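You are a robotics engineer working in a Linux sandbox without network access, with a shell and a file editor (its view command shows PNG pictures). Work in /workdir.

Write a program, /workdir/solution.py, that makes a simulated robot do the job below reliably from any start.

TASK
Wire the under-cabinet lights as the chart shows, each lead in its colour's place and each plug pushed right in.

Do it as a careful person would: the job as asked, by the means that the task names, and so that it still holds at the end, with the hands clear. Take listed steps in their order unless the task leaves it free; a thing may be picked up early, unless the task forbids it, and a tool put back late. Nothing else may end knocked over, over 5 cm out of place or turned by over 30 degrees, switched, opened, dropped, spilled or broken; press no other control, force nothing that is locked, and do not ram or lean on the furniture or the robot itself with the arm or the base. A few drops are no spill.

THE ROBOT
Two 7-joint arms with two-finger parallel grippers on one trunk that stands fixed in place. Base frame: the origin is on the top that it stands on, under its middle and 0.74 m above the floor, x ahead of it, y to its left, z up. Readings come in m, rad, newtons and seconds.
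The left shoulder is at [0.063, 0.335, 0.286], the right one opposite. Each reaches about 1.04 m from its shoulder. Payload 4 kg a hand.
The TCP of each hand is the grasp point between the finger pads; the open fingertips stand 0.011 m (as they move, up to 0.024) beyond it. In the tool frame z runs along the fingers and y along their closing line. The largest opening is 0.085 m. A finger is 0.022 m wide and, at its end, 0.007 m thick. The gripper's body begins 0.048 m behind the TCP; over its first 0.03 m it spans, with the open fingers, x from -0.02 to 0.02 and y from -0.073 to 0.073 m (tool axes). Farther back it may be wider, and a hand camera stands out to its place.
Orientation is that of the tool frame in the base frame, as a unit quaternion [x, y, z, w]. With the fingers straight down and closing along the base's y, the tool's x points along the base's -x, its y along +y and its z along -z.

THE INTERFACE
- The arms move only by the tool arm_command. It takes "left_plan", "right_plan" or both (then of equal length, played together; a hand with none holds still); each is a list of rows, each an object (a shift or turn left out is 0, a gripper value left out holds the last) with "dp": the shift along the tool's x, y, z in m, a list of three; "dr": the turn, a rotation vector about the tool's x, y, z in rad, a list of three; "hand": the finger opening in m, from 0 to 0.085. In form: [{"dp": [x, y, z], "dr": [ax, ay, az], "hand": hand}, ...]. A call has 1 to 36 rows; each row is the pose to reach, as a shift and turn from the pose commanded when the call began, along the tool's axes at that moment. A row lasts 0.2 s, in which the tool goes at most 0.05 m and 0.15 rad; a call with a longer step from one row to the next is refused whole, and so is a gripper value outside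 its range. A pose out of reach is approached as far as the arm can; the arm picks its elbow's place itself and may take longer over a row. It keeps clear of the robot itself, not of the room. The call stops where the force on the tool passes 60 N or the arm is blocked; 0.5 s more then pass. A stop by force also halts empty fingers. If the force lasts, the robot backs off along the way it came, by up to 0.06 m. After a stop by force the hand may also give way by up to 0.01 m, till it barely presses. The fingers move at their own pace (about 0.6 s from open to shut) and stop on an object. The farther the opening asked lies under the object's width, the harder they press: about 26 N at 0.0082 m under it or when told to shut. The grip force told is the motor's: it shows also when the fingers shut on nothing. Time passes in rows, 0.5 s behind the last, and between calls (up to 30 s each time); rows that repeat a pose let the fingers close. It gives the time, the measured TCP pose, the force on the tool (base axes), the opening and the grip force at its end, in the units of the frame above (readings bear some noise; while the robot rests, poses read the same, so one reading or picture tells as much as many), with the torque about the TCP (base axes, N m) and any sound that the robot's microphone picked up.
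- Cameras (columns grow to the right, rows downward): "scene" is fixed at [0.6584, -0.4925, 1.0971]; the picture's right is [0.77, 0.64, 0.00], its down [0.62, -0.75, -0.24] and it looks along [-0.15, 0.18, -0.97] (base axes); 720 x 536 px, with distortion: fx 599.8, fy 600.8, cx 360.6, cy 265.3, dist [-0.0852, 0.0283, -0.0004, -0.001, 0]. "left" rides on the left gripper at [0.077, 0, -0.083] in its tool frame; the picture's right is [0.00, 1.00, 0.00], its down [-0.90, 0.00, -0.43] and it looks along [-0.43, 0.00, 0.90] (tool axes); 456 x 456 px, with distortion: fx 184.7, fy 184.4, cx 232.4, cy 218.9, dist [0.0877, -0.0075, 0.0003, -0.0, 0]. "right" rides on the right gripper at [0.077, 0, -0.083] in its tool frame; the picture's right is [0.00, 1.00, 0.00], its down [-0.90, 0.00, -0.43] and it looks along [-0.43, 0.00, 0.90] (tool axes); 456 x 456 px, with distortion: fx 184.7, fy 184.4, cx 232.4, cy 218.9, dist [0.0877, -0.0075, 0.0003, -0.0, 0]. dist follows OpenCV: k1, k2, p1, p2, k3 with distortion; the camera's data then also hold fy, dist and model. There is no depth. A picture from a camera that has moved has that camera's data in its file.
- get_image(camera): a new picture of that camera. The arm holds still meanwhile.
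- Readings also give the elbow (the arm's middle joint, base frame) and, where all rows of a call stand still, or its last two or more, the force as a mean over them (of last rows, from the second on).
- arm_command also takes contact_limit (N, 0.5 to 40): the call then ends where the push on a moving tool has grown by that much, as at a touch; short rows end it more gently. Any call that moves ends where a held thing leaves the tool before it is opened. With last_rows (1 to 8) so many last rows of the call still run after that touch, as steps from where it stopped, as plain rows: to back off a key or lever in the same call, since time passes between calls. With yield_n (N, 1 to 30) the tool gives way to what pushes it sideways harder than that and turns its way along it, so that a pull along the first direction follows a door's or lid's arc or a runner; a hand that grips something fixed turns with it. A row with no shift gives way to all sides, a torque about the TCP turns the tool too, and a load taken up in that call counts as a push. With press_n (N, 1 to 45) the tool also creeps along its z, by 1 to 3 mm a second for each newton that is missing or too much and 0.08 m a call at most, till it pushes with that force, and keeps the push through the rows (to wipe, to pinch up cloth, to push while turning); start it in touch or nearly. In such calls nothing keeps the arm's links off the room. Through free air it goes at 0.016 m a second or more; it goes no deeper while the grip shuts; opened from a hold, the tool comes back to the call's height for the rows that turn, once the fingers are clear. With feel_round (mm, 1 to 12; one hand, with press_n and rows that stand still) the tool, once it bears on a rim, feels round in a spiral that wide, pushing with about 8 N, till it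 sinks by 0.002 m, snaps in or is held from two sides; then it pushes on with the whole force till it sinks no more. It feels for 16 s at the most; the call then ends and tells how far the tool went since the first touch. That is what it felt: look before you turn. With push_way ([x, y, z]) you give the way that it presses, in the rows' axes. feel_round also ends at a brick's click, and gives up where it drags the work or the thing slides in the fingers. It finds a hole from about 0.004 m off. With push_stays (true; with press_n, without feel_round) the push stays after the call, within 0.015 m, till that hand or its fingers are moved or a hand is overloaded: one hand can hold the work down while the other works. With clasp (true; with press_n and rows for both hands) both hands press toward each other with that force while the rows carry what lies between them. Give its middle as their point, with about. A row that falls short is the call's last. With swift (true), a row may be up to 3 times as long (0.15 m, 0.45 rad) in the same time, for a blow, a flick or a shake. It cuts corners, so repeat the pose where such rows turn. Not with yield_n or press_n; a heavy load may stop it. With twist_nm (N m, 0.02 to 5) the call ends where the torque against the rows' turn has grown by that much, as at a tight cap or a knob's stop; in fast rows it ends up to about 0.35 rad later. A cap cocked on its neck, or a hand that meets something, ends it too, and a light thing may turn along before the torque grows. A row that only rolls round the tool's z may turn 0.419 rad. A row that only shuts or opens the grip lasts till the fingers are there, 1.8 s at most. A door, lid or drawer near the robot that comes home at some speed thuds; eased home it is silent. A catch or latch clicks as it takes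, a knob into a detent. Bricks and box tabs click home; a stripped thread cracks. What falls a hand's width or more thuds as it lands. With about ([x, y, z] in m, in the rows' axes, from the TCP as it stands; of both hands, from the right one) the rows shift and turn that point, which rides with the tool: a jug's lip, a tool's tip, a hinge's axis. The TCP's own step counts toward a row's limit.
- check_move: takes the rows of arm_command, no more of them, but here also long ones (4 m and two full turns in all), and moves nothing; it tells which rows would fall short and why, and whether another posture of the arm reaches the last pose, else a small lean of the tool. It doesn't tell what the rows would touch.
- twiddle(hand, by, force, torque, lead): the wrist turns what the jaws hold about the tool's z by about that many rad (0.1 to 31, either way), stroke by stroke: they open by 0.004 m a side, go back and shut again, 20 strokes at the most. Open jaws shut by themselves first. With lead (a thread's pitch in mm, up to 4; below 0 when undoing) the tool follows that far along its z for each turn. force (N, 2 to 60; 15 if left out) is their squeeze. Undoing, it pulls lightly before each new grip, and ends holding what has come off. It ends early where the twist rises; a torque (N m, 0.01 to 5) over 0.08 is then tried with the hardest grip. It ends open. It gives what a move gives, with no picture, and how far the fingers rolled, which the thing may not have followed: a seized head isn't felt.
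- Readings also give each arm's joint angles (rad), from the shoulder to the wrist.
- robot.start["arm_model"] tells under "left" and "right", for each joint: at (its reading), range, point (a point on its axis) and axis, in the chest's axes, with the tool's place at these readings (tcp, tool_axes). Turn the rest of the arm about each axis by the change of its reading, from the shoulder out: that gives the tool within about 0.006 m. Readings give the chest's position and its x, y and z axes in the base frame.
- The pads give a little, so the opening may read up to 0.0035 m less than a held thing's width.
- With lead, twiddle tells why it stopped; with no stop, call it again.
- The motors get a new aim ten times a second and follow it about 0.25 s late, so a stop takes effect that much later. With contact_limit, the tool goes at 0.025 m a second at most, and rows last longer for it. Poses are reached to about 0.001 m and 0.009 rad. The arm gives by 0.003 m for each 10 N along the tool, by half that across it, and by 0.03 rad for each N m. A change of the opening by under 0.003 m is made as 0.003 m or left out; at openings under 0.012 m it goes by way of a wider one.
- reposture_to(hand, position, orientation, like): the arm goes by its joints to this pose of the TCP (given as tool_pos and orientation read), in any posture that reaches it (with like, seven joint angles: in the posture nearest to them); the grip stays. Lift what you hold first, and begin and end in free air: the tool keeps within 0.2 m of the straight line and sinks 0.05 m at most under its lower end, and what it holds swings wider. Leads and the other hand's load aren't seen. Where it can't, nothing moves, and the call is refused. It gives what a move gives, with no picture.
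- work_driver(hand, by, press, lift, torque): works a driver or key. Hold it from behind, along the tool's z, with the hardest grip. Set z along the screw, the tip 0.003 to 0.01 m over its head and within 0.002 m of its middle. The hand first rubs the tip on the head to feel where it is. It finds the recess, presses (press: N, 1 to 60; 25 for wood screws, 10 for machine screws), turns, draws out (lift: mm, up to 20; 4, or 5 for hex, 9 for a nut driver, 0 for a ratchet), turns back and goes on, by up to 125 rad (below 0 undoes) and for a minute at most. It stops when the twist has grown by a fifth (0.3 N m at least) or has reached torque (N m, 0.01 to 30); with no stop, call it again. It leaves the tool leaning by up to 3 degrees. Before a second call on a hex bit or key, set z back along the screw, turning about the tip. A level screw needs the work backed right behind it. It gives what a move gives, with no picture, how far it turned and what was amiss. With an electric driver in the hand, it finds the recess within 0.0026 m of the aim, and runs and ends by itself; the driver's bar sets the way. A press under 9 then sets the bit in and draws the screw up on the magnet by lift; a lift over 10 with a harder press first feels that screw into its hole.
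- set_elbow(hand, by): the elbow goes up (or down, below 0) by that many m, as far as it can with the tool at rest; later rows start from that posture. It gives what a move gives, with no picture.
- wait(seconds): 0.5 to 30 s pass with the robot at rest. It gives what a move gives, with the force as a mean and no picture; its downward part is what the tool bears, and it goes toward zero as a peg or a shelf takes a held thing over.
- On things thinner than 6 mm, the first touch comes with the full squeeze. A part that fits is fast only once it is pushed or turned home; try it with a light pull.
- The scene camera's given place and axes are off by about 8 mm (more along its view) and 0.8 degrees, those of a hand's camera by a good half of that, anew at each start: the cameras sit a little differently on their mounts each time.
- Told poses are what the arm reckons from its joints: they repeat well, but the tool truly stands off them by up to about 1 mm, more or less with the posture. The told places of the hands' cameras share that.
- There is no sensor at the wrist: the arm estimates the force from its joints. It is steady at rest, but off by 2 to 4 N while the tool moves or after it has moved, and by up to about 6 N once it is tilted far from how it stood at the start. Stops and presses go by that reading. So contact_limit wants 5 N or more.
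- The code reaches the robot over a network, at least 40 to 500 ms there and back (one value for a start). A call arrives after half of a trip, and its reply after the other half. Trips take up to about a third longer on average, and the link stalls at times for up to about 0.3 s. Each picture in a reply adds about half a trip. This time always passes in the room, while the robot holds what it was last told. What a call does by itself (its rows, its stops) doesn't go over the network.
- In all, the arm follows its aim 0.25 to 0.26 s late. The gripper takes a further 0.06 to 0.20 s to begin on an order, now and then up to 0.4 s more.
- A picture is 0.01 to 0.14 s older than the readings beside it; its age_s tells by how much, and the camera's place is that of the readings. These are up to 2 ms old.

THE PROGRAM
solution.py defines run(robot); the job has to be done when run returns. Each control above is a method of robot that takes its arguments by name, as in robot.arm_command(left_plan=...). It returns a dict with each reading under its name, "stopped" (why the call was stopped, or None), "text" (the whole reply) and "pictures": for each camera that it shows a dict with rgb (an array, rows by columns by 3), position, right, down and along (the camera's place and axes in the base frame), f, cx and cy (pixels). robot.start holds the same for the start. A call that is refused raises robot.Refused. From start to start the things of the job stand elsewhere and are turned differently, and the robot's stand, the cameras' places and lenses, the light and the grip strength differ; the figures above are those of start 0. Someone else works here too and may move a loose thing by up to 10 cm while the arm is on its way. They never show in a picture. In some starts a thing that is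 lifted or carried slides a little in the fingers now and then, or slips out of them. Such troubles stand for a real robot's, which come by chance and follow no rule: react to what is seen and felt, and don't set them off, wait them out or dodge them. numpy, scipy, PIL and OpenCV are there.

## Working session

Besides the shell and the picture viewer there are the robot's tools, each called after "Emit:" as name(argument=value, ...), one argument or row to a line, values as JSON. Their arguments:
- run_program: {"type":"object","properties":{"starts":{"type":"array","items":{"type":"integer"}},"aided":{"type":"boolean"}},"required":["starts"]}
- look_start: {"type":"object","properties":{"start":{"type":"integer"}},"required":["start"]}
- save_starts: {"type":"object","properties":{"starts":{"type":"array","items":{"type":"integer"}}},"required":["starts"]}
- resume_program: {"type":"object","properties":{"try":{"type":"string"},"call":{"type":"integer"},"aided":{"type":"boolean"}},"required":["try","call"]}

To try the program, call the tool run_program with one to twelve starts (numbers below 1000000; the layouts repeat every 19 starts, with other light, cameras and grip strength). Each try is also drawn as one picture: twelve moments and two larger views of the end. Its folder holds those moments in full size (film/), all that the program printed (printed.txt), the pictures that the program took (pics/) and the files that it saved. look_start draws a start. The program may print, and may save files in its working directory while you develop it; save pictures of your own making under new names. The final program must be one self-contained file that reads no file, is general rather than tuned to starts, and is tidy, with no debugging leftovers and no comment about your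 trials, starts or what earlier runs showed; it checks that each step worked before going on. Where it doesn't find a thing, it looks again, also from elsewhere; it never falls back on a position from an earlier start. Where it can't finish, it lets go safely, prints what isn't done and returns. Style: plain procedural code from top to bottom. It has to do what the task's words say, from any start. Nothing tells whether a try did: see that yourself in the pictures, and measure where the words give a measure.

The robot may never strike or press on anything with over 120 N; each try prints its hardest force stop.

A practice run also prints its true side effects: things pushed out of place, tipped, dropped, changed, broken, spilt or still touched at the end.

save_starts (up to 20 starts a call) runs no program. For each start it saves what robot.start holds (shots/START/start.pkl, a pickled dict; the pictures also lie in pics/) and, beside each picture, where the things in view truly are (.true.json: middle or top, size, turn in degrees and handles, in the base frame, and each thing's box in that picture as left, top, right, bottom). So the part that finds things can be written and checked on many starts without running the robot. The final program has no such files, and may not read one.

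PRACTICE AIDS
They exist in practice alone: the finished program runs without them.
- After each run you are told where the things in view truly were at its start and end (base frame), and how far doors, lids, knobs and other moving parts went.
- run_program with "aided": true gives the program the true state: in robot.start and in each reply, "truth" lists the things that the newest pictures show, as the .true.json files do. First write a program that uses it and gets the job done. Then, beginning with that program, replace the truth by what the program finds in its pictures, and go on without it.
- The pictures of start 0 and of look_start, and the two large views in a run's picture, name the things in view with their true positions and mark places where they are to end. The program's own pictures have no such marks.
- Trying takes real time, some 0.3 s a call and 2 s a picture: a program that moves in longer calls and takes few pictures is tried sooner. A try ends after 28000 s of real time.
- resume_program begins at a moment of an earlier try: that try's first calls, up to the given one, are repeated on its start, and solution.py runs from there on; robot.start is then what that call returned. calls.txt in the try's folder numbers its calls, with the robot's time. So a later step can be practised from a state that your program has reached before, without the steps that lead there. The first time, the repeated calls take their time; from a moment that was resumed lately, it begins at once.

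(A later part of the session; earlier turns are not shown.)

View /workdir/v/s0.png

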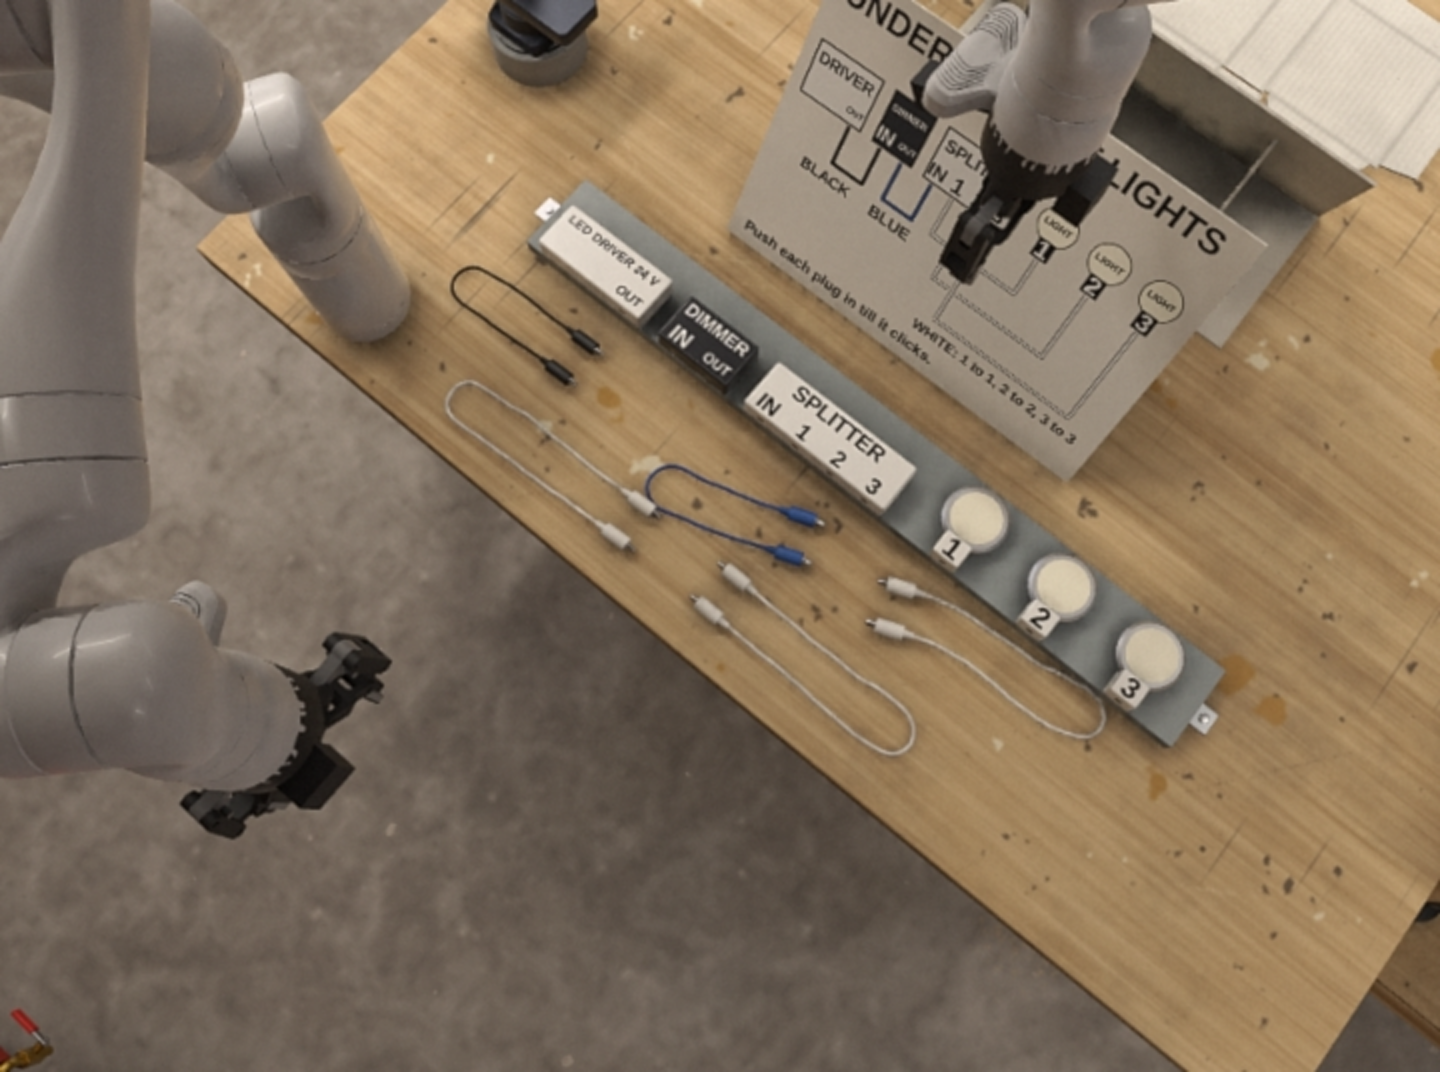

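View /workdir/v/m0.png

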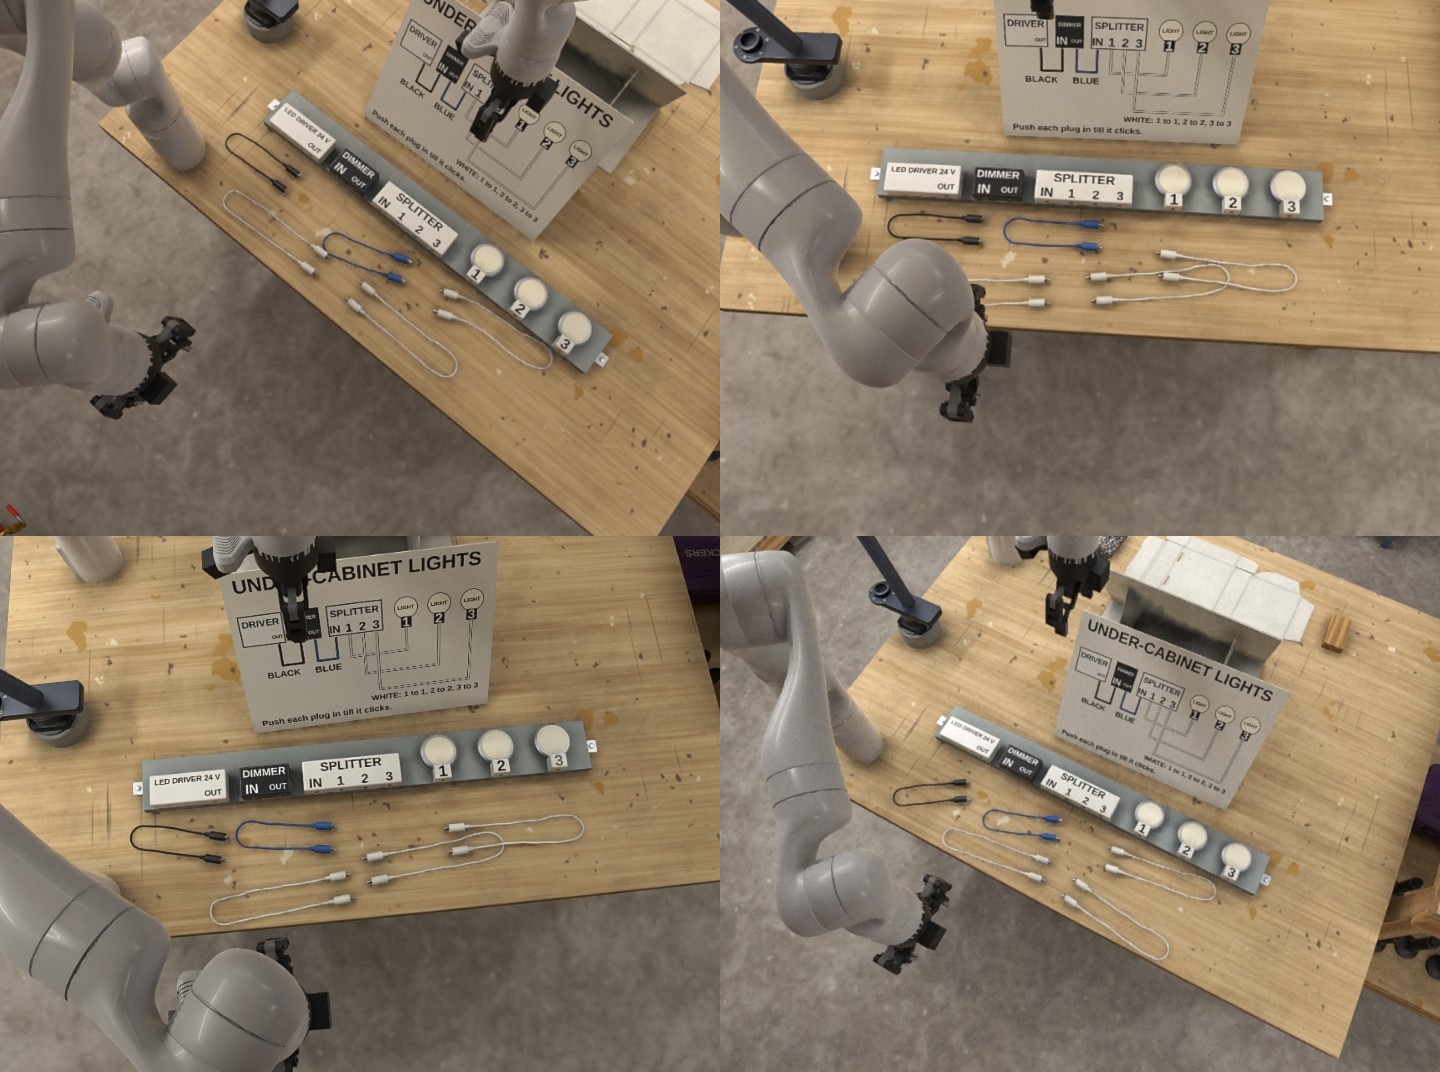

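View /workdir/v/m4.png

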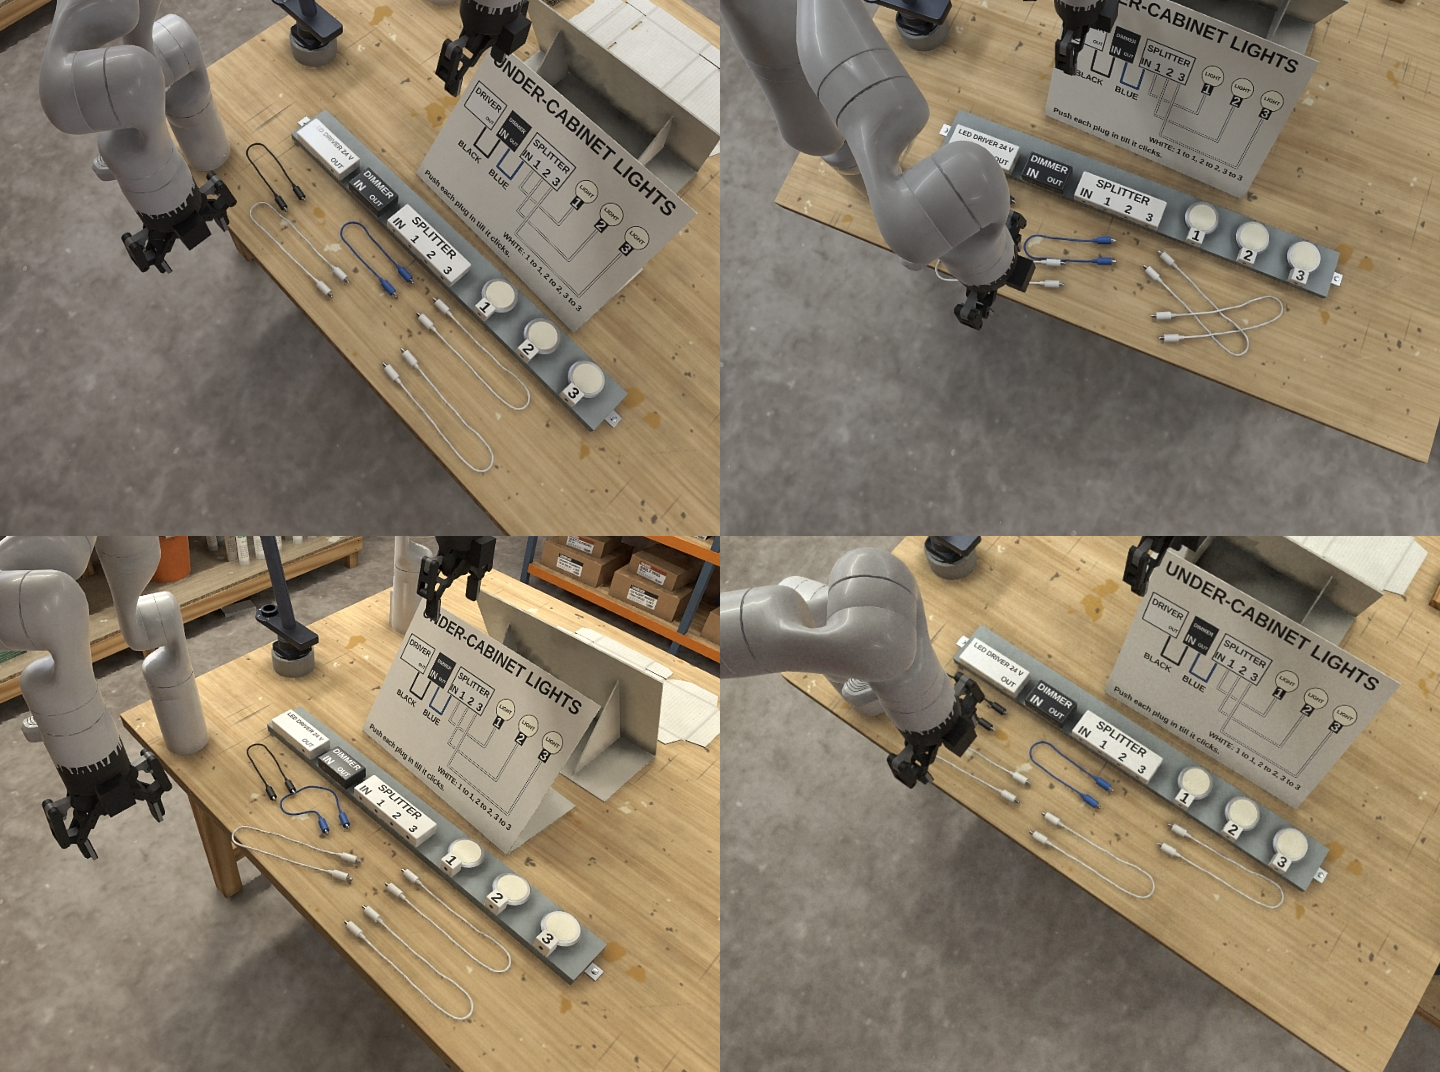

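View /workdir/v/m8.png

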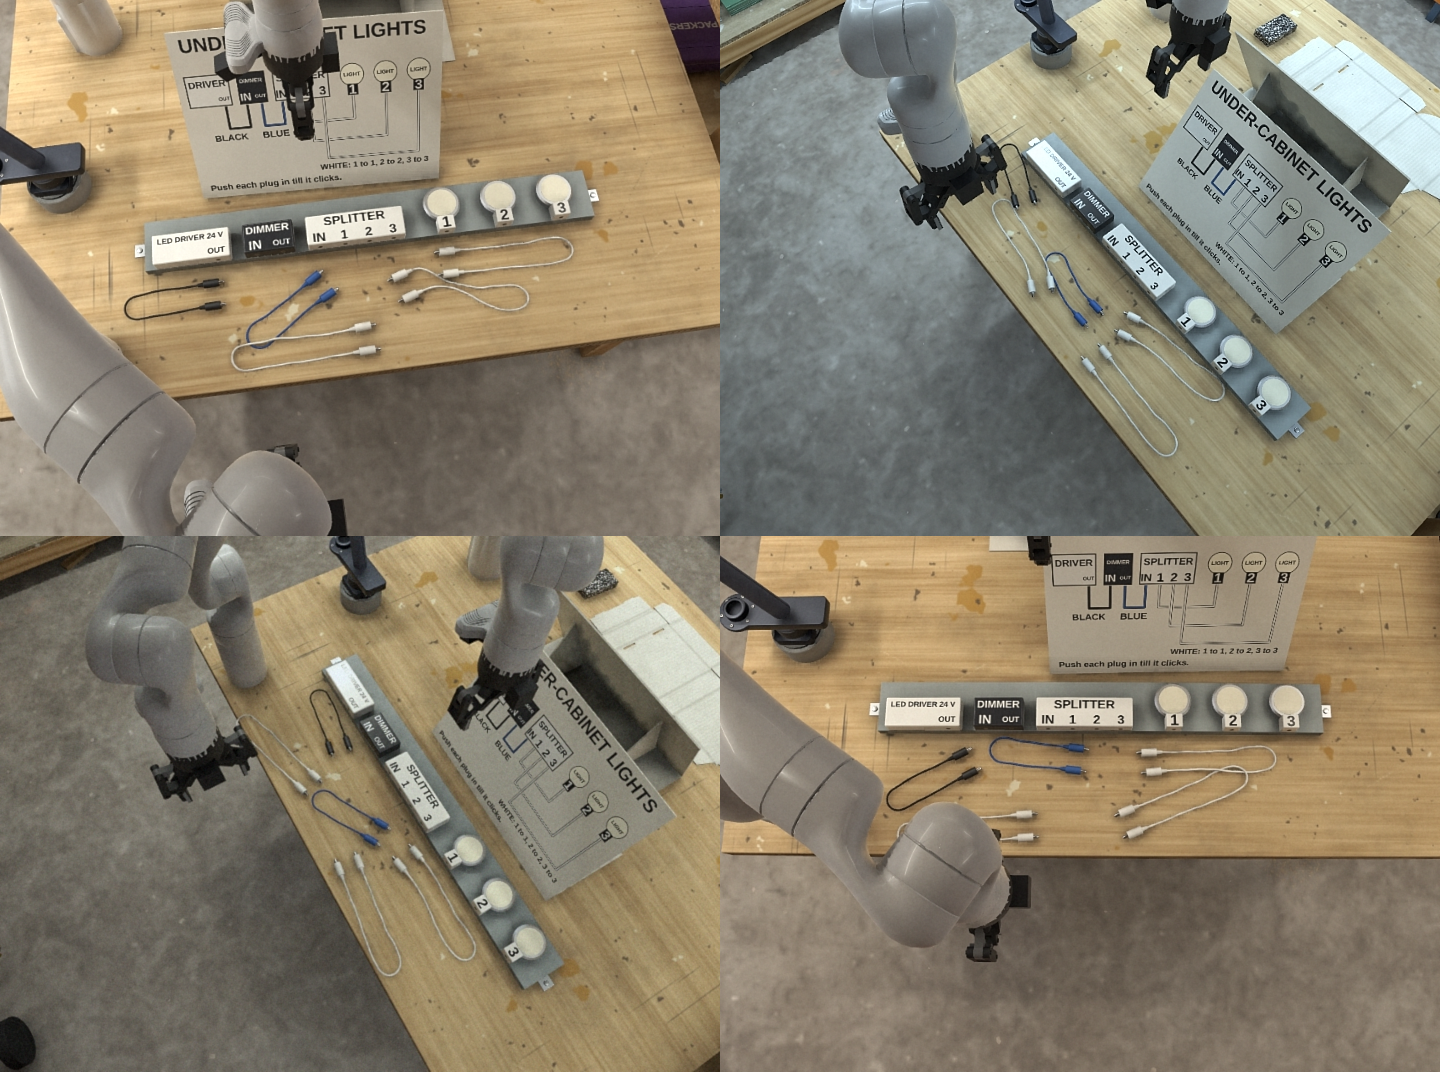

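View /workdir/v/m12.png

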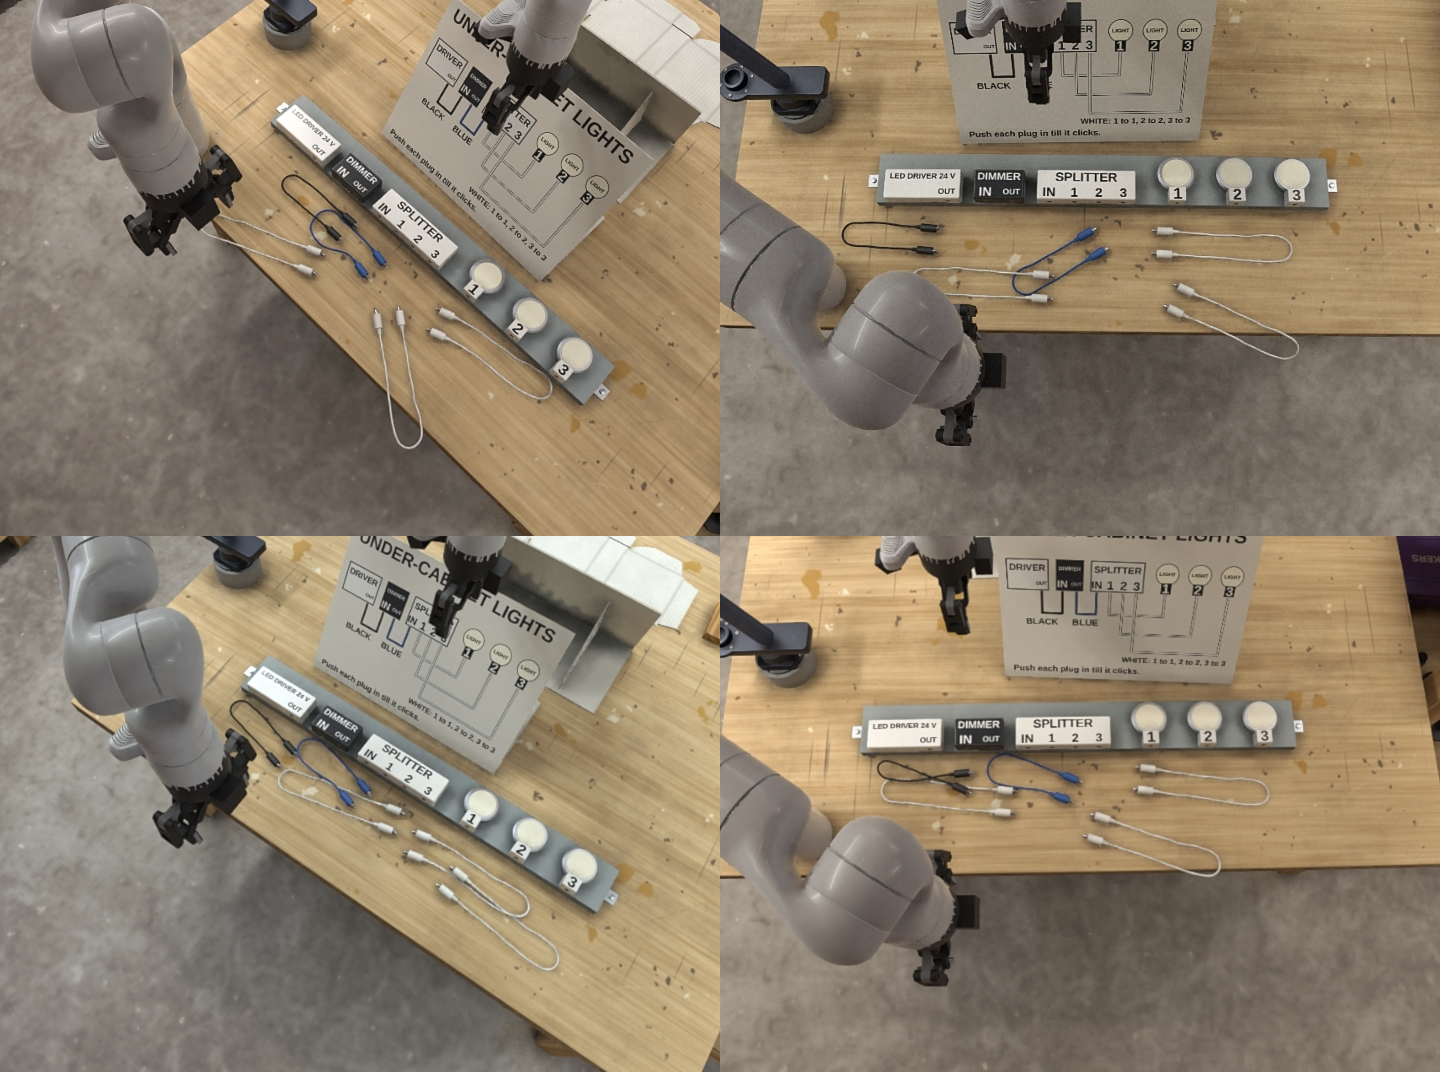

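View /workdir/v/m16.png

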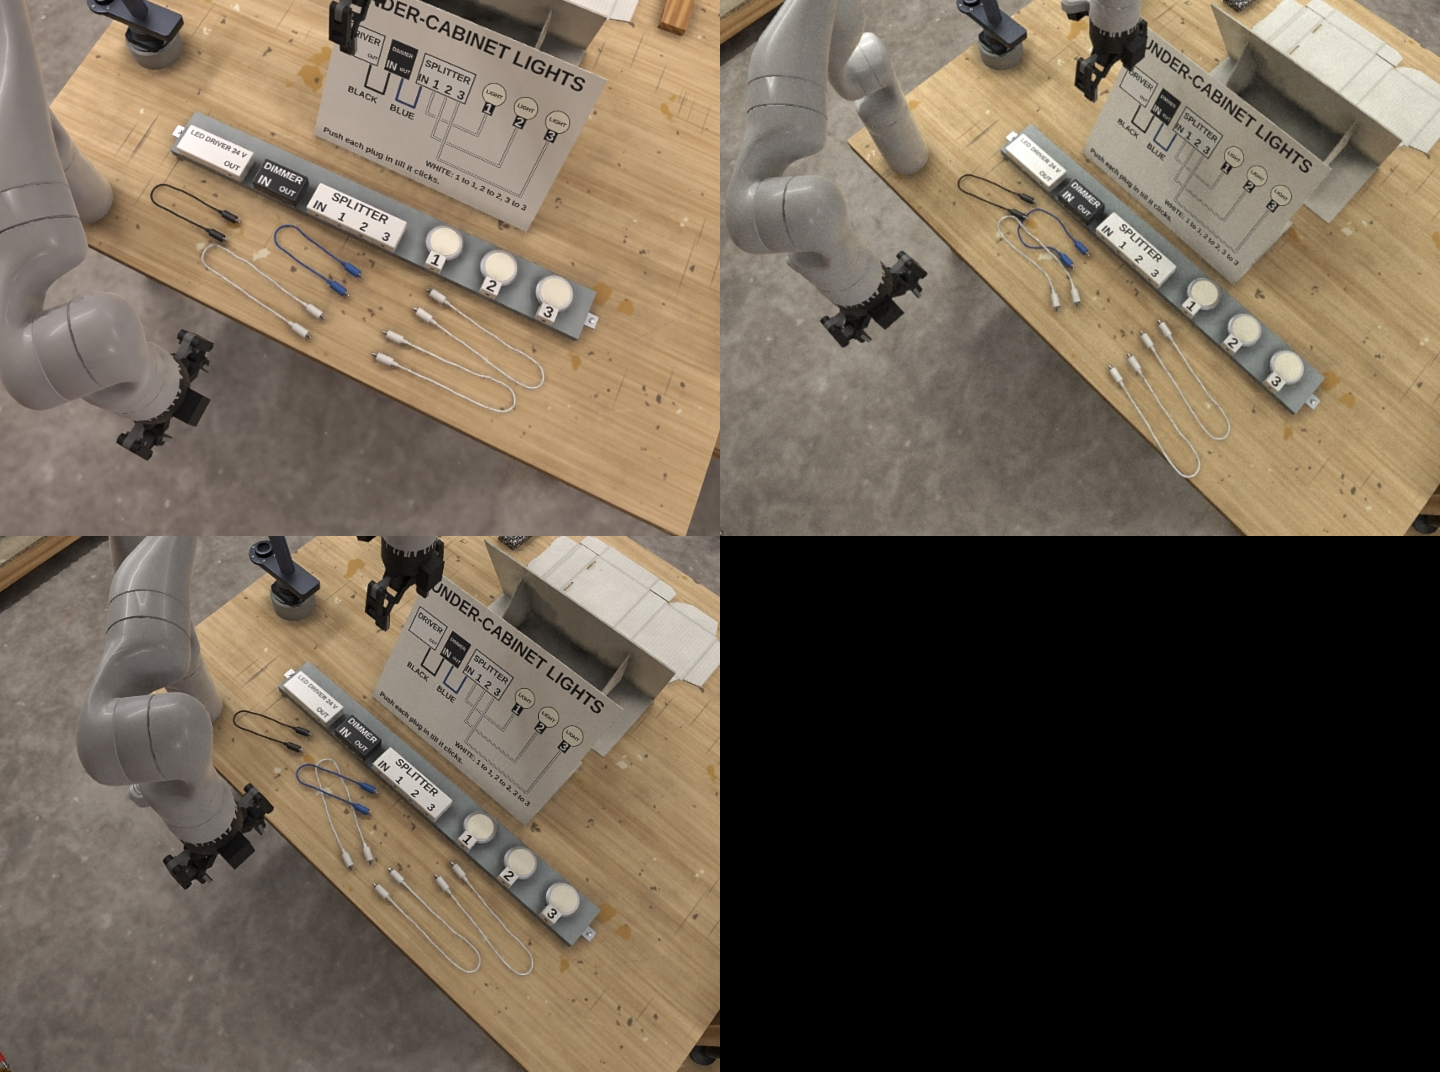

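```bash
cd /workdir && cat > common.py <<'EOF'
import pickle, json, numpy as np, cv2
def load(s): return pickle.load(open(f'/workdir/shots/{s}/start.pkl','rb'))
def truth(s,c='scene'): return json.load(open(f'/workdir/shots/{s}/pics/000_{c}.true.json'))['things']
def project(cam,P):
    P=np.asarray(P,float); d=P-np.asarray(cam['position'])
    z=d@np.asarray(cam['along']); x=d@np.asarray(cam['right'])/z; y=d@np.asarray(cam['down'])/z
    k1,k2,p1,p2,k3=cam['dist']; r2=x*x+y*y; g=1+r2*(k1+r2*(k2+r2*k3))
    return np.stack([cam['cx']+cam['f']*(x*g+2*p1*x*y+p2*(r2+2*x*x)),cam['cy']+cam['fy']*(y*g+p1*(r2+2*y*y)+2*p2*x*y)],-1)
def ortho(cam,z,x0,x1,y0,y1,res):
    X,Y=np.meshgrid(np.arange(x0,x1,res),np.arange(y1,y0,-res))
    uv=project(cam,np.stack([X,Y,X*0+z],-1)).astype(np.float32)
    return cv2.remap(cam['rgb'],uv[...,0],uv[...,1],cv2.INTER_CUBIC)
def loadpic(path):
    cam=json.load(open(path[:-4]+'.json')); cam={k:(np.array(v) if isinstance(v,list) else v) for k,v in cam.items()}
    cam['rgb']=cv2.imread(path)[...,::-1].copy(); return cam
def save(p,im): cv2.imwrite(p,np.ascontiguousarray(im[...,::-1]) if im.ndim==3 else im)
EOF
python3 -c "
from common import *
ims=[]
for s in range(19):
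    st=load(s); T=truth(s)
    print(s,'L',st['left_tool_pos'],'R',st['right_tool_pos'],st['right_orientation'],'cam',st['pictures']['scene']['position'],st['pictures']['scene']['f'],st['pictures']['right']['f'],st['pictures']['right']['rgb'].shape,st['chest position'])
    print('   ',[(t['name'],t['centre'],t.get('yaw')) for t in T if 'plug' not in t['name'] and 'lead' not in t['name']], len(T))
    ims.append(ortho(st['pictures']['scene'],0.01,0.05,1.0,-0.45,-0.05,0.00133))
ims.append(ims[0]*0)
save('v/o0.png',np.vstack([np.hstack(ims[k:k+2]) for k in range(0,10,2)]))
save('v/o1.png',np.vstack([np.hstack(ims[k:k+2]) for k in range(10,20,2)]))
"
```

```text
0 L [0.5427, -0.0249, 0.2866] R [0.4182, -0.6253, 0.2934] [0.0, 1.0, 0.0, 0.0] cam [ 0.6584 -0.4925  1.0971] 599.8 184.7 (456, 456, 3) [0.0, -0.0001, 0.2859]
    [('wiring chart', [0.501, 0.055, 0.133], 0.0)] 16
1 L [0.457, -0.0526, 0.3624] R [0.4041, -0.5308, 0.3199] [0.0, 1.0, 0.0, 0.001] cam [ 0.5359 -0.5978  1.0691] 639.0 184.7 (456, 456, 3) [0.0, -0.0001, 0.2856]
    [('wiring chart', [0.57, -0.005, 0.133], 1.0)] 16
2 L [0.4588, -0.0294, 0.3618] R [0.4113, -0.5186, 0.3617] [0.0, 1.0, 0.0, 0.0] cam [ 0.496  -0.4852  1.0923] 655.2 184.7 (456, 456, 3) [-0.0001, 0.0001, 0.2858]
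    [('wiring chart', [0.554, 0.045, 0.133], 2.0)] 16
3 L [0.4584, -0.0346, 0.3618] R [0.4958, -0.5941, 0.2572] [0.0, 1.0, 0.0, 0.0] cam [ 0.752  -0.5699  1.0555] 512.6 184.7 (456, 456, 3) [-0.0001, 0.0, 0.2859]
    [('wiring chart', [0.644, 0.001, 0.133], 2.0)] 16
4 L [0.4569, -0.0527, 0.3625] R [0.3804, -0.4986, 0.3064] [0.0, 1.0, 0.0, 0.0] cam [ 0.7982 -0.5586  1.0462] 624.7 184.7 (456, 456, 3) [-0.0001, -0.0, 0.2858]
    [('wiring chart', [0.592, 0.028, 0.133], -3.0)] 16
5 L [0.3727, -0.0536, 0.232] R [0.4229, -0.4627, 0.3263] [0.001, 1.0, 0.001, 0.0] cam [ 0.5836 -0.554   1.0798] 590.2 184.7 (456, 456, 3) [-0.0, -0.0001, 0.2858]
    [('wiring chart', [0.522, -0.004, 0.133], -3.0)] 16
6 L [0.459, 0.0045, 0.362] R [0.4616, -0.5946, 0.2778] [0.0, 1.0, -0.001, 0.001] cam [ 1.0157 -0.6901  0.8669] 614.9 184.7 (456, 456, 3) [-0.0001, 0.0, 0.2857]
    [('wiring chart', [0.502, 0.044, 0.133], -4.0)] 16
7 L [0.4592, -0.0195, 0.3619] R [0.3789, -0.3895, 0.3337] [0.001, 1.0, 0.0, 0.0] cam [ 0.667  -0.527   1.0715] 615.9 184.7 (456, 456, 3) [-0.0002, -0.0002, 0.2858]
    [('wiring chart', [0.632, 0.03, 0.133], 1.0)] 16
8 L [0.4522, -0.0805, 0.2984] R [0.3993, -0.6015, 0.3447] [-0.001, 1.0, 0.0, 0.0] cam [ 0.4705 -0.591   1.0843] 655.2 184.7 (456, 456, 3) [0.0001, 0.0, 0.2858]
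    [('wiring chart', [0.467, 0.032, 0.133], -2.0)] 16
9 L [0.4564, -0.0619, 0.3631] R [0.4315, -0.462, 0.3615] [0.001, 1.0, 0.0, 0.001] cam [ 0.8392 -0.5759  1.0427] 565.9 184.7 (456, 456, 3) [0.0001, -0.0, 0.2856]
    [('wiring chart', [0.631, 0.009, 0.133], -1.0)] 16
10 L [0.539, -0.0767, 0.3056] R [0.4317, -0.4945, 0.2811] [-0.001, 1.0, -0.002, 0.001] cam [ 0.8513 -0.4785  1.048 ] 549.1 184.7 (456, 456, 3) [0.0003, -0.0, 0.2858]
    [('wiring chart', [0.61, 0.045, 0.133], -1.0)] 16
11 L [0.4591, -0.0201, 0.3621] R [0.4049, -0.4866, 0.3178] [0.0, 1.0, 0.0, 0.0] cam [ 0.5212 -0.5177  1.083 ] 651.1 184.7 (456, 456, 3) [0.0001, 0.0, 0.2858]
    [('wiring chart', [0.657, 0.027, 0.133], 1.0)] 16
12 L [0.5434, -0.0075, 0.2831] R [0.3883, -0.4676, 0.3469] [0.0, 1.0, 0.0, 0.0] cam [ 0.7437 -0.5488  1.0459] 612.7 184.7 (456, 456, 3) [-0.0, -0.0001, 0.2857]
    [('wiring chart', [0.532, 0.043, 0.133], -3.0)] 16
13 L [0.4524, -0.0815, 0.2901] R [0.3834, -0.4955, 0.3386] [-0.001, 1.0, 0.0, 0.0] cam [ 0.5206 -0.5384  1.0895] 656.0 184.7 (456, 456, 3) [-0.0002, -0.0001, 0.2858]
    [('wiring chart', [0.497, 0.031, 0.133], 1.0)] 16
14 L [0.5398, -0.061, 0.3065] R [0.4574, -0.5122, 0.3249] [0.0, 1.0, 0.0, 0.0] cam [ 0.7654 -0.6427  1.0402] 605.0 184.7 (456, 456, 3) [0.0001, 0.0001, 0.2858]
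    [('wiring chart', [0.491, -0.011, 0.133], 0.0)] 16
15 L [0.3737, -0.0461, 0.2809] R [0.374, -0.5031, 0.3341] [0.0, 1.0, 0.0, 0.0] cam [ 0.5163 -0.5469  1.0765] 645.7 184.7 (456, 456, 3) [0.0001, 0.0, 0.2858]
    [('wiring chart', [0.62, 0.05, 0.133], -3.0)] 16
16 L [0.4589, -0.0273, 0.3599] R [0.4755, -0.5529, 0.278] [-0.001, 1.0, -0.001, 0.001] cam [ 0.7067 -0.5437  1.0635] 656.7 184.7 (456, 456, 3) [-0.0001, 0.0001, 0.2857]
    [('wiring chart', [0.575, 0.056, 0.133], -1.0)] 16
17 L [0.3736, -0.0466, 0.2703] R [0.4354, -0.5675, 0.2817] [0.0, 1.0, 0.0, 0.0] cam [ 0.7932 -0.5432  1.063 ] 582.1 184.7 (456, 456, 3) [-0.0, 0.0001, 0.2857]
    [('wiring chart', [0.535, 0.03, 0.133], -1.0)] 16
18 L [0.3714, -0.0592, 0.343] R [0.4798, -0.508, 0.341] [0.0, 1.0, 0.0, 0.0] cam [ 0.757  -0.538   1.0656] 571.0 184.7 (456, 456, 3) [0.0002, 0.0001, 0.2858]
    [('wiring chart', [0.515, 0.038, 0.133], 0.0)] 16
```

View /workdir/v/o0.png

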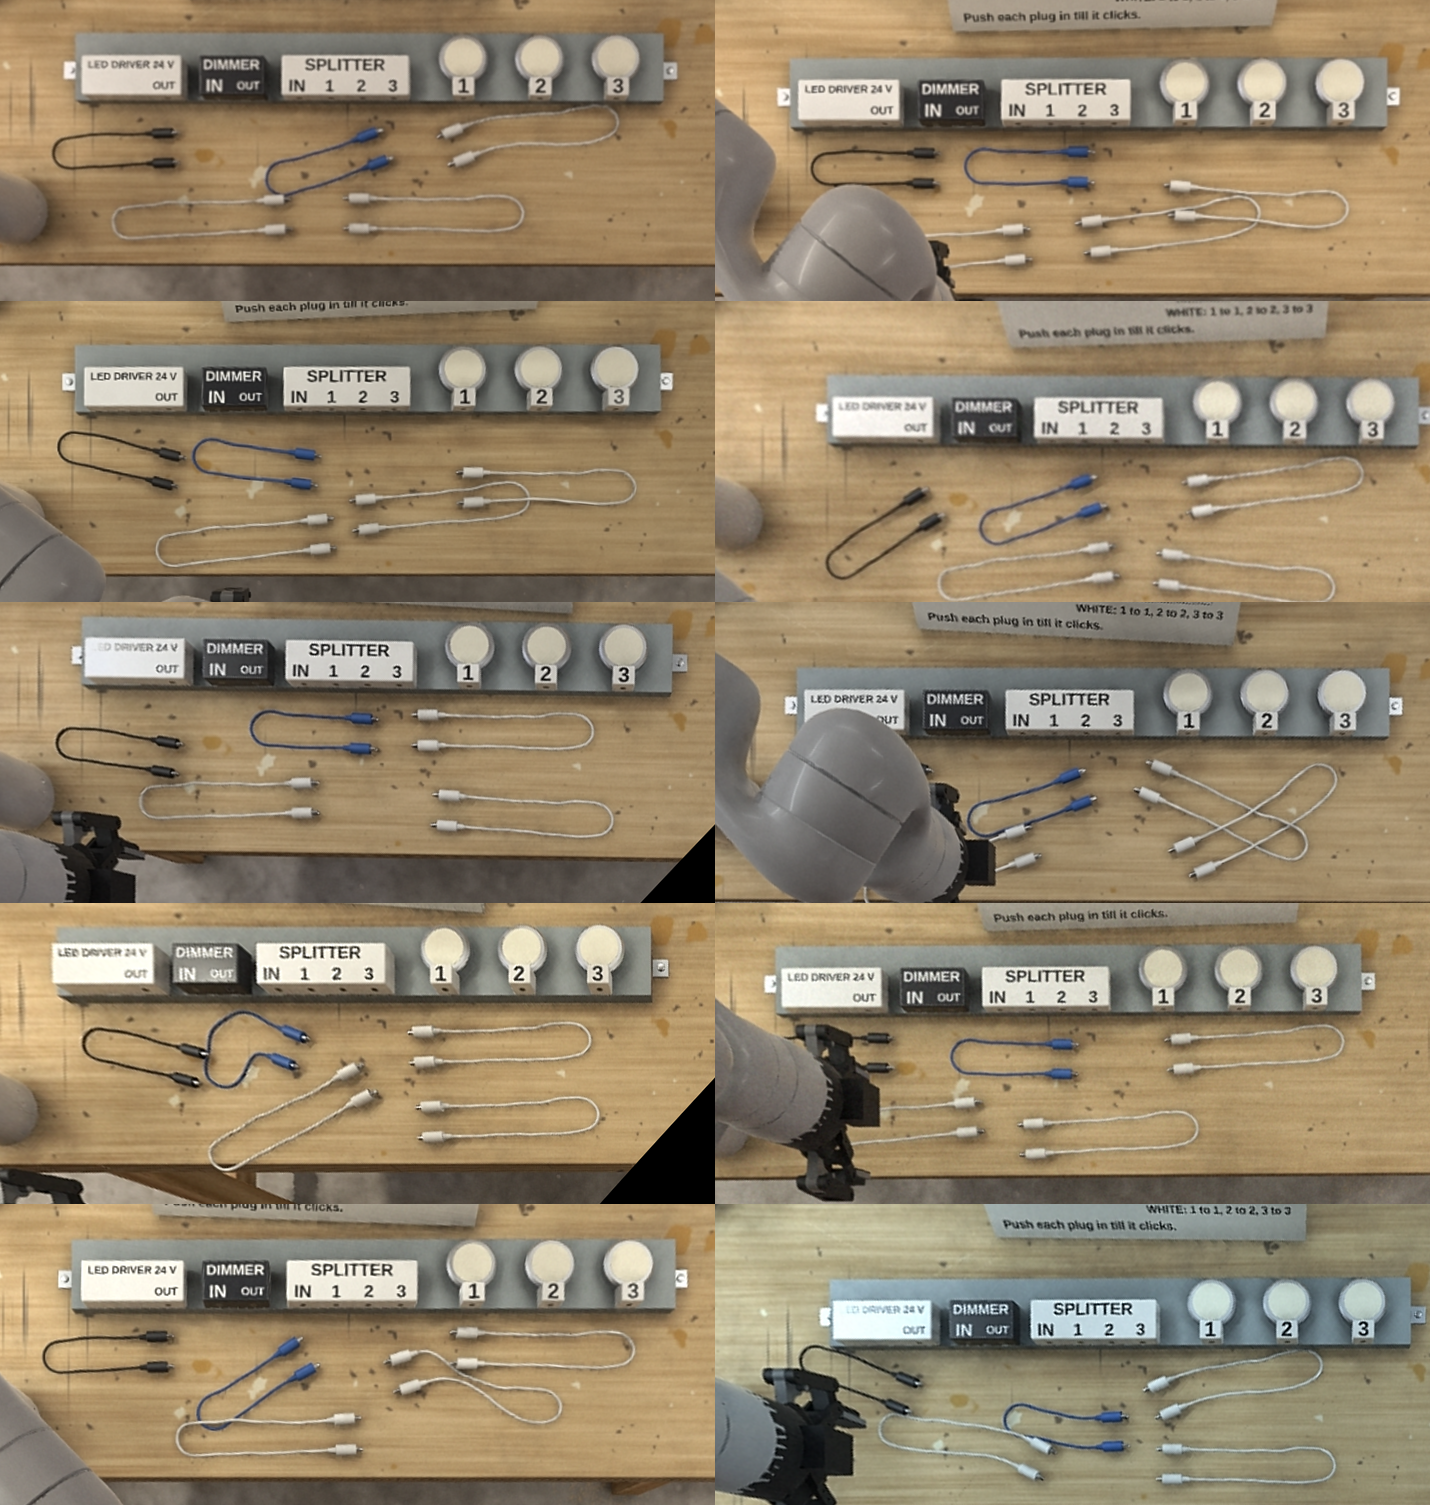

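```bash
cd /workdir && cat > base.py <<'EOF'
import numpy as np, cv2
from scipy.spatial.transform import Rotation as Rot

S = {}
def note(reply):
    S['now'] = reply
    return reply
def pose(hand='right'):
    r = S['now']
    return np.array(r[hand+'_tool_pos'], float), Rot.from_quat(r[hand+'_orientation']).as_matrix()
def tool_frame(heading, pitch=0.0, roll=0.0):
    """tool -x along heading; pitch>0 tilts the fingers forward; roll about heading"""
    down = np.diag([-1.0, 1.0, -1.0])
    return (Rot.from_euler('z', heading)*Rot.from_euler('x', roll)*Rot.from_euler('y', -pitch)).as_matrix() @ down
def rows_to(p0,R0,way,step=0.04,turn=0.13,hand=None):
    rows=[]; p,R=p0,R0
    for q,Q in way:
        rv=Rot.from_matrix(R.T@Q).as_rotvec()
        n=max(1,int(np.ceil(max(np.linalg.norm(q-p)/step,np.linalg.norm(rv)/turn))))
        for k in range(1,n+1):
            rows.append((p+(q-p)*k/n,R@Rot.from_rotvec(rv*k/n).as_matrix()))
        p,R=q,Q
    return rows
def go(robot,way,side='right',step=0.04,turn=0.13,hand=None,**kw):
    p0,R0=pose(side)
    way=[(np.array(q,float),Q) for q,Q in way]
    rows=rows_to(p0,R0,way,step,turn)
    while rows:
        part,rows=rows[:30],rows[30:]
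        plan=[dict(dp=(R0.T@(q-p0)).tolist(),dr=Rot.from_matrix(R0.T@Q).as_rotvec().tolist()) for q,Q in part]
        if hand is not None: plan[0]['hand']=hand
        r=note(robot.arm_command(**{side+'_plan':plan},**kw))
        if r['stopped']: break
        p0,R0=part[-1]
    return r
EOF
cat > e1.py <<'EOF'
def run(robot):
    note(robot.start)
    print(robot.start.get('truth'))
    p,R=pose('left')
    r=go(robot,[(p+[0,0,0.12],R),([0.35,0.3,0.45],R)],side='left'); print(r['text'], list(r['pictures']))
    for p,h,pi,ro in [([0.27,-0.25,0.10],0,0,0),([0.27,-0.266,0.04],0,0,0),([0.27,-0.266,0.10],0,0,0),([0.45,-0.24,0.12],90,0,0),([0.47,-0.23,0.05],90,0,0),([0.47,-0.22,0.05],90,30,0),([0.47,-0.22,0.04],90,50,0),([0.3,-0.22,0.05],90,45,0),([0.3,-0.24,0.15],90,0,0),([0.67,-0.22,0.15],90,0,0),([0.67,-0.22,0.05],90,30,0),([0.86,-0.22,0.08],90,0,-30),([0.86,-0.22,0.08],90,0,30)]:
        r=go(robot,[(p,tool_frame(*np.radians([h,pi,ro])))])
        print(p,h,pi,ro,r['text'],list(r['pictures']))
        robot.get_image(camera='right')
    r=robot.get_image(camera='scene'); print(r.keys(), r['text'])
EOF
cat base.py e1.py > solution.py
```

```text
(no output)
```

Emit:
run_program(
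  starts=[0],
  aided=true,
)

```text
start 0: the program ran to its end; ended at 29 s after 28 calls; force stops 0; side effects: none; picture: runs/002_start0/film.png
truly, at the start (base frame, m): black lead middle [0.175, -0.248, 0.003]; black plug middle [0.264, -0.266, 0.007], turned 105.0 degrees; black plug middle [0.263, -0.226, 0.007], turned -94.0 degrees; blue lead middle [0.46, -0.275, 0.003]; blue plug middle [0.551, -0.265, 0.007], turned 114.0 degrees; blue plug middle [0.537, -0.228, 0.007], turned -74.0 degrees; white lead middle [0.778, -0.217, 0.002]; white plug middle [0.666, -0.26, 0.007], turned 114.0 degrees; white plug middle [0.65, -0.223, 0.007], turned -70.0 degrees; white lead middle [0.29, -0.341, 0.002]; white plug middle [0.414, -0.355, 0.007], turned 96.0 degrees; white plug middle [0.413, -0.315, 0.007], turned -92.0 degrees; white lead middle [0.651, -0.333, 0.002]; white plug middle [0.527, -0.353, 0.007], turned 93.0 degrees; white plug middle [0.527, -0.313, 0.007], turned -95.0 degrees; wiring chart middle [0.501, 0.055, 0.133], turned 0.0 degrees
truly, at the end (base frame, m): blue lead middle [0.46, -0.275, 0.003]; blue plug middle [0.551, -0.265, 0.007], turned 114.0 degrees; blue plug middle [0.537, -0.228, 0.007], turned -74.0 degrees; white lead middle [0.778, -0.217, 0.002]; white plug middle [0.666, -0.26, 0.007], turned 114.0 degrees; white plug middle [0.65, -0.223, 0.007], turned -70.0 degrees; white lead middle [0.29, -0.341, 0.002]; white plug middle [0.414, -0.355, 0.007], turned 96.0 degrees; white plug middle [0.413, -0.315, 0.007], turned -92.0 degrees; white lead middle [0.651, -0.333, 0.002]; white plug middle [0.527, -0.353, 0.007], turned 93.0 degrees; white plug middle [0.527, -0.313, 0.007], turned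 -95.0 degrees; wiring chart middle [0.501, 0.055, 0.133], turned 0.0 degrees; leaflet middle [0.54, 0.271, 0.133], turned 180.0 degrees
t_opening: 0.0853
left_grip_force: 0.0
left_joint angles: [0.628, 0.857, -0.016, 0.234, 0.012, 2.047, 2.508]
left_elbow: [0.32, 0.1468, 0.5621]
right_tool_pos: [0.6709, -0.2189, 0.0504]
right_orientation: [0.684, -0.681, -0.183, -0.187]
right_wrist_force: [0.4, 0.9, -0.5]
right_moment: [-0.1, 0.18, 0.08]
right_opening: 0.0853
right_grip_force: 0.2
right_joint angles: [-0.171, 1.037, -0.201, 1.182, -0.422, 1.007, -1.258]
right_elbow: [0.415, -0.3971, 0.5009]
right joints allow a turn about the tool's z of: [2.094, -5.061]
chest position: [0.0, -0.0001, 0.2859]
chest axes: [[1.0, 0.0, 0.0], [0.0, 1.0, 0.0], [0.0, 0.0, 1.0]] []
[0.86, -0.22, 0.08] 90 0 -30 t: 26.3
left_tool_pos: [0.5421, -0.0238, 0.3971]
left_orientation: [0.0, 1.0, -0.002, 0.002]
left_wrist_force: [3.4, -0.8, -1.7]
left_moment: [-0.01, 0.44, -0.01]
left_opening: 0.0853
left_grip_force: 0.1
left_joint angles: [0.628, 0.857, -0.016, 0.234, 0.012, 2.047, 2.508]
left_elbow: [0.32, 0.1471, 0.561]
right_tool_pos: [0.86, -0.2208, 0.0787]
right_orientation: [-0.682, 0.685, -0.183, 0.181]
right_wrist_force: [-0.6, -1.0, -0.6]
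right_moment: [0.01, -0.2, 0.05]
right_opening: 0.0853
right_grip_force: 0.0
right_joint angles: [0.264, 1.087, 0.25, 0.939, -0.199, 0.621, -1.646]
right_elbow: [0.4219, -0.2379, 0.4799]
right joints allow a turn about the tool's z of: [1.745, -5.411]
chest position: [0.0, -0.0001, 0.2859]
chest axes: [[1.0, 0.0001, 0.0], [-0.0001, 1.0, 0.0], [0.0, 0.0, 1.0]] []
[0.86, -0.22, 0.08] 90 0 30 t: 28.4
left_tool_pos: [0.5421, -0.024, 0.3972]
left_orientation: [0.0, 1.0, -0.002, 0.002]
left_wrist_force: [3.3, -1.2, -2.0]
left_moment: [0.04, 0.44, -0.04]
left_opening: 0.0853
left_grip_force: 0.1
left_joint angles: [0.628, 0.857, -0.016, 0.232, 0.012, 2.047, 2.508]
left_elbow: [0.32, 0.1471, 0.561]
right_tool_pos: [0.8588, -0.2205, 0.0793]
right_orientation: [-0.699, 0.703, -0.09, 0.09]
right_wrist_force: [-0.8, 0.1, -0.6]
right_moment: [-0.1, -0.11, 0.04]
right_opening: 0.0853
right_grip_force: 0.1
right_joint angles: [0.155, 1.417, 0.264, 0.052, -0.225, 1.421, -1.717]
right_elbow: [0.4721, -0.271, 0.3478]
right hand out of reach, approached as far as the arm can: row 3 (row 3: joint 4 at its end (1 is at the shoulder); short by 0.001 m and 0.087 rad)
right joints allow a turn about the tool's z of: [1.222, -4.712]
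chest position: [0.0, -0.0001, 0.2859]
chest axes: [[1.0, 0.0, 0.0], [0.0, 1.0, 0.0], [0.0, 0.0, 1.0]] []
dict_keys(['stopped', 'text', 'taken', 'truth', 'pictures']) taken
```

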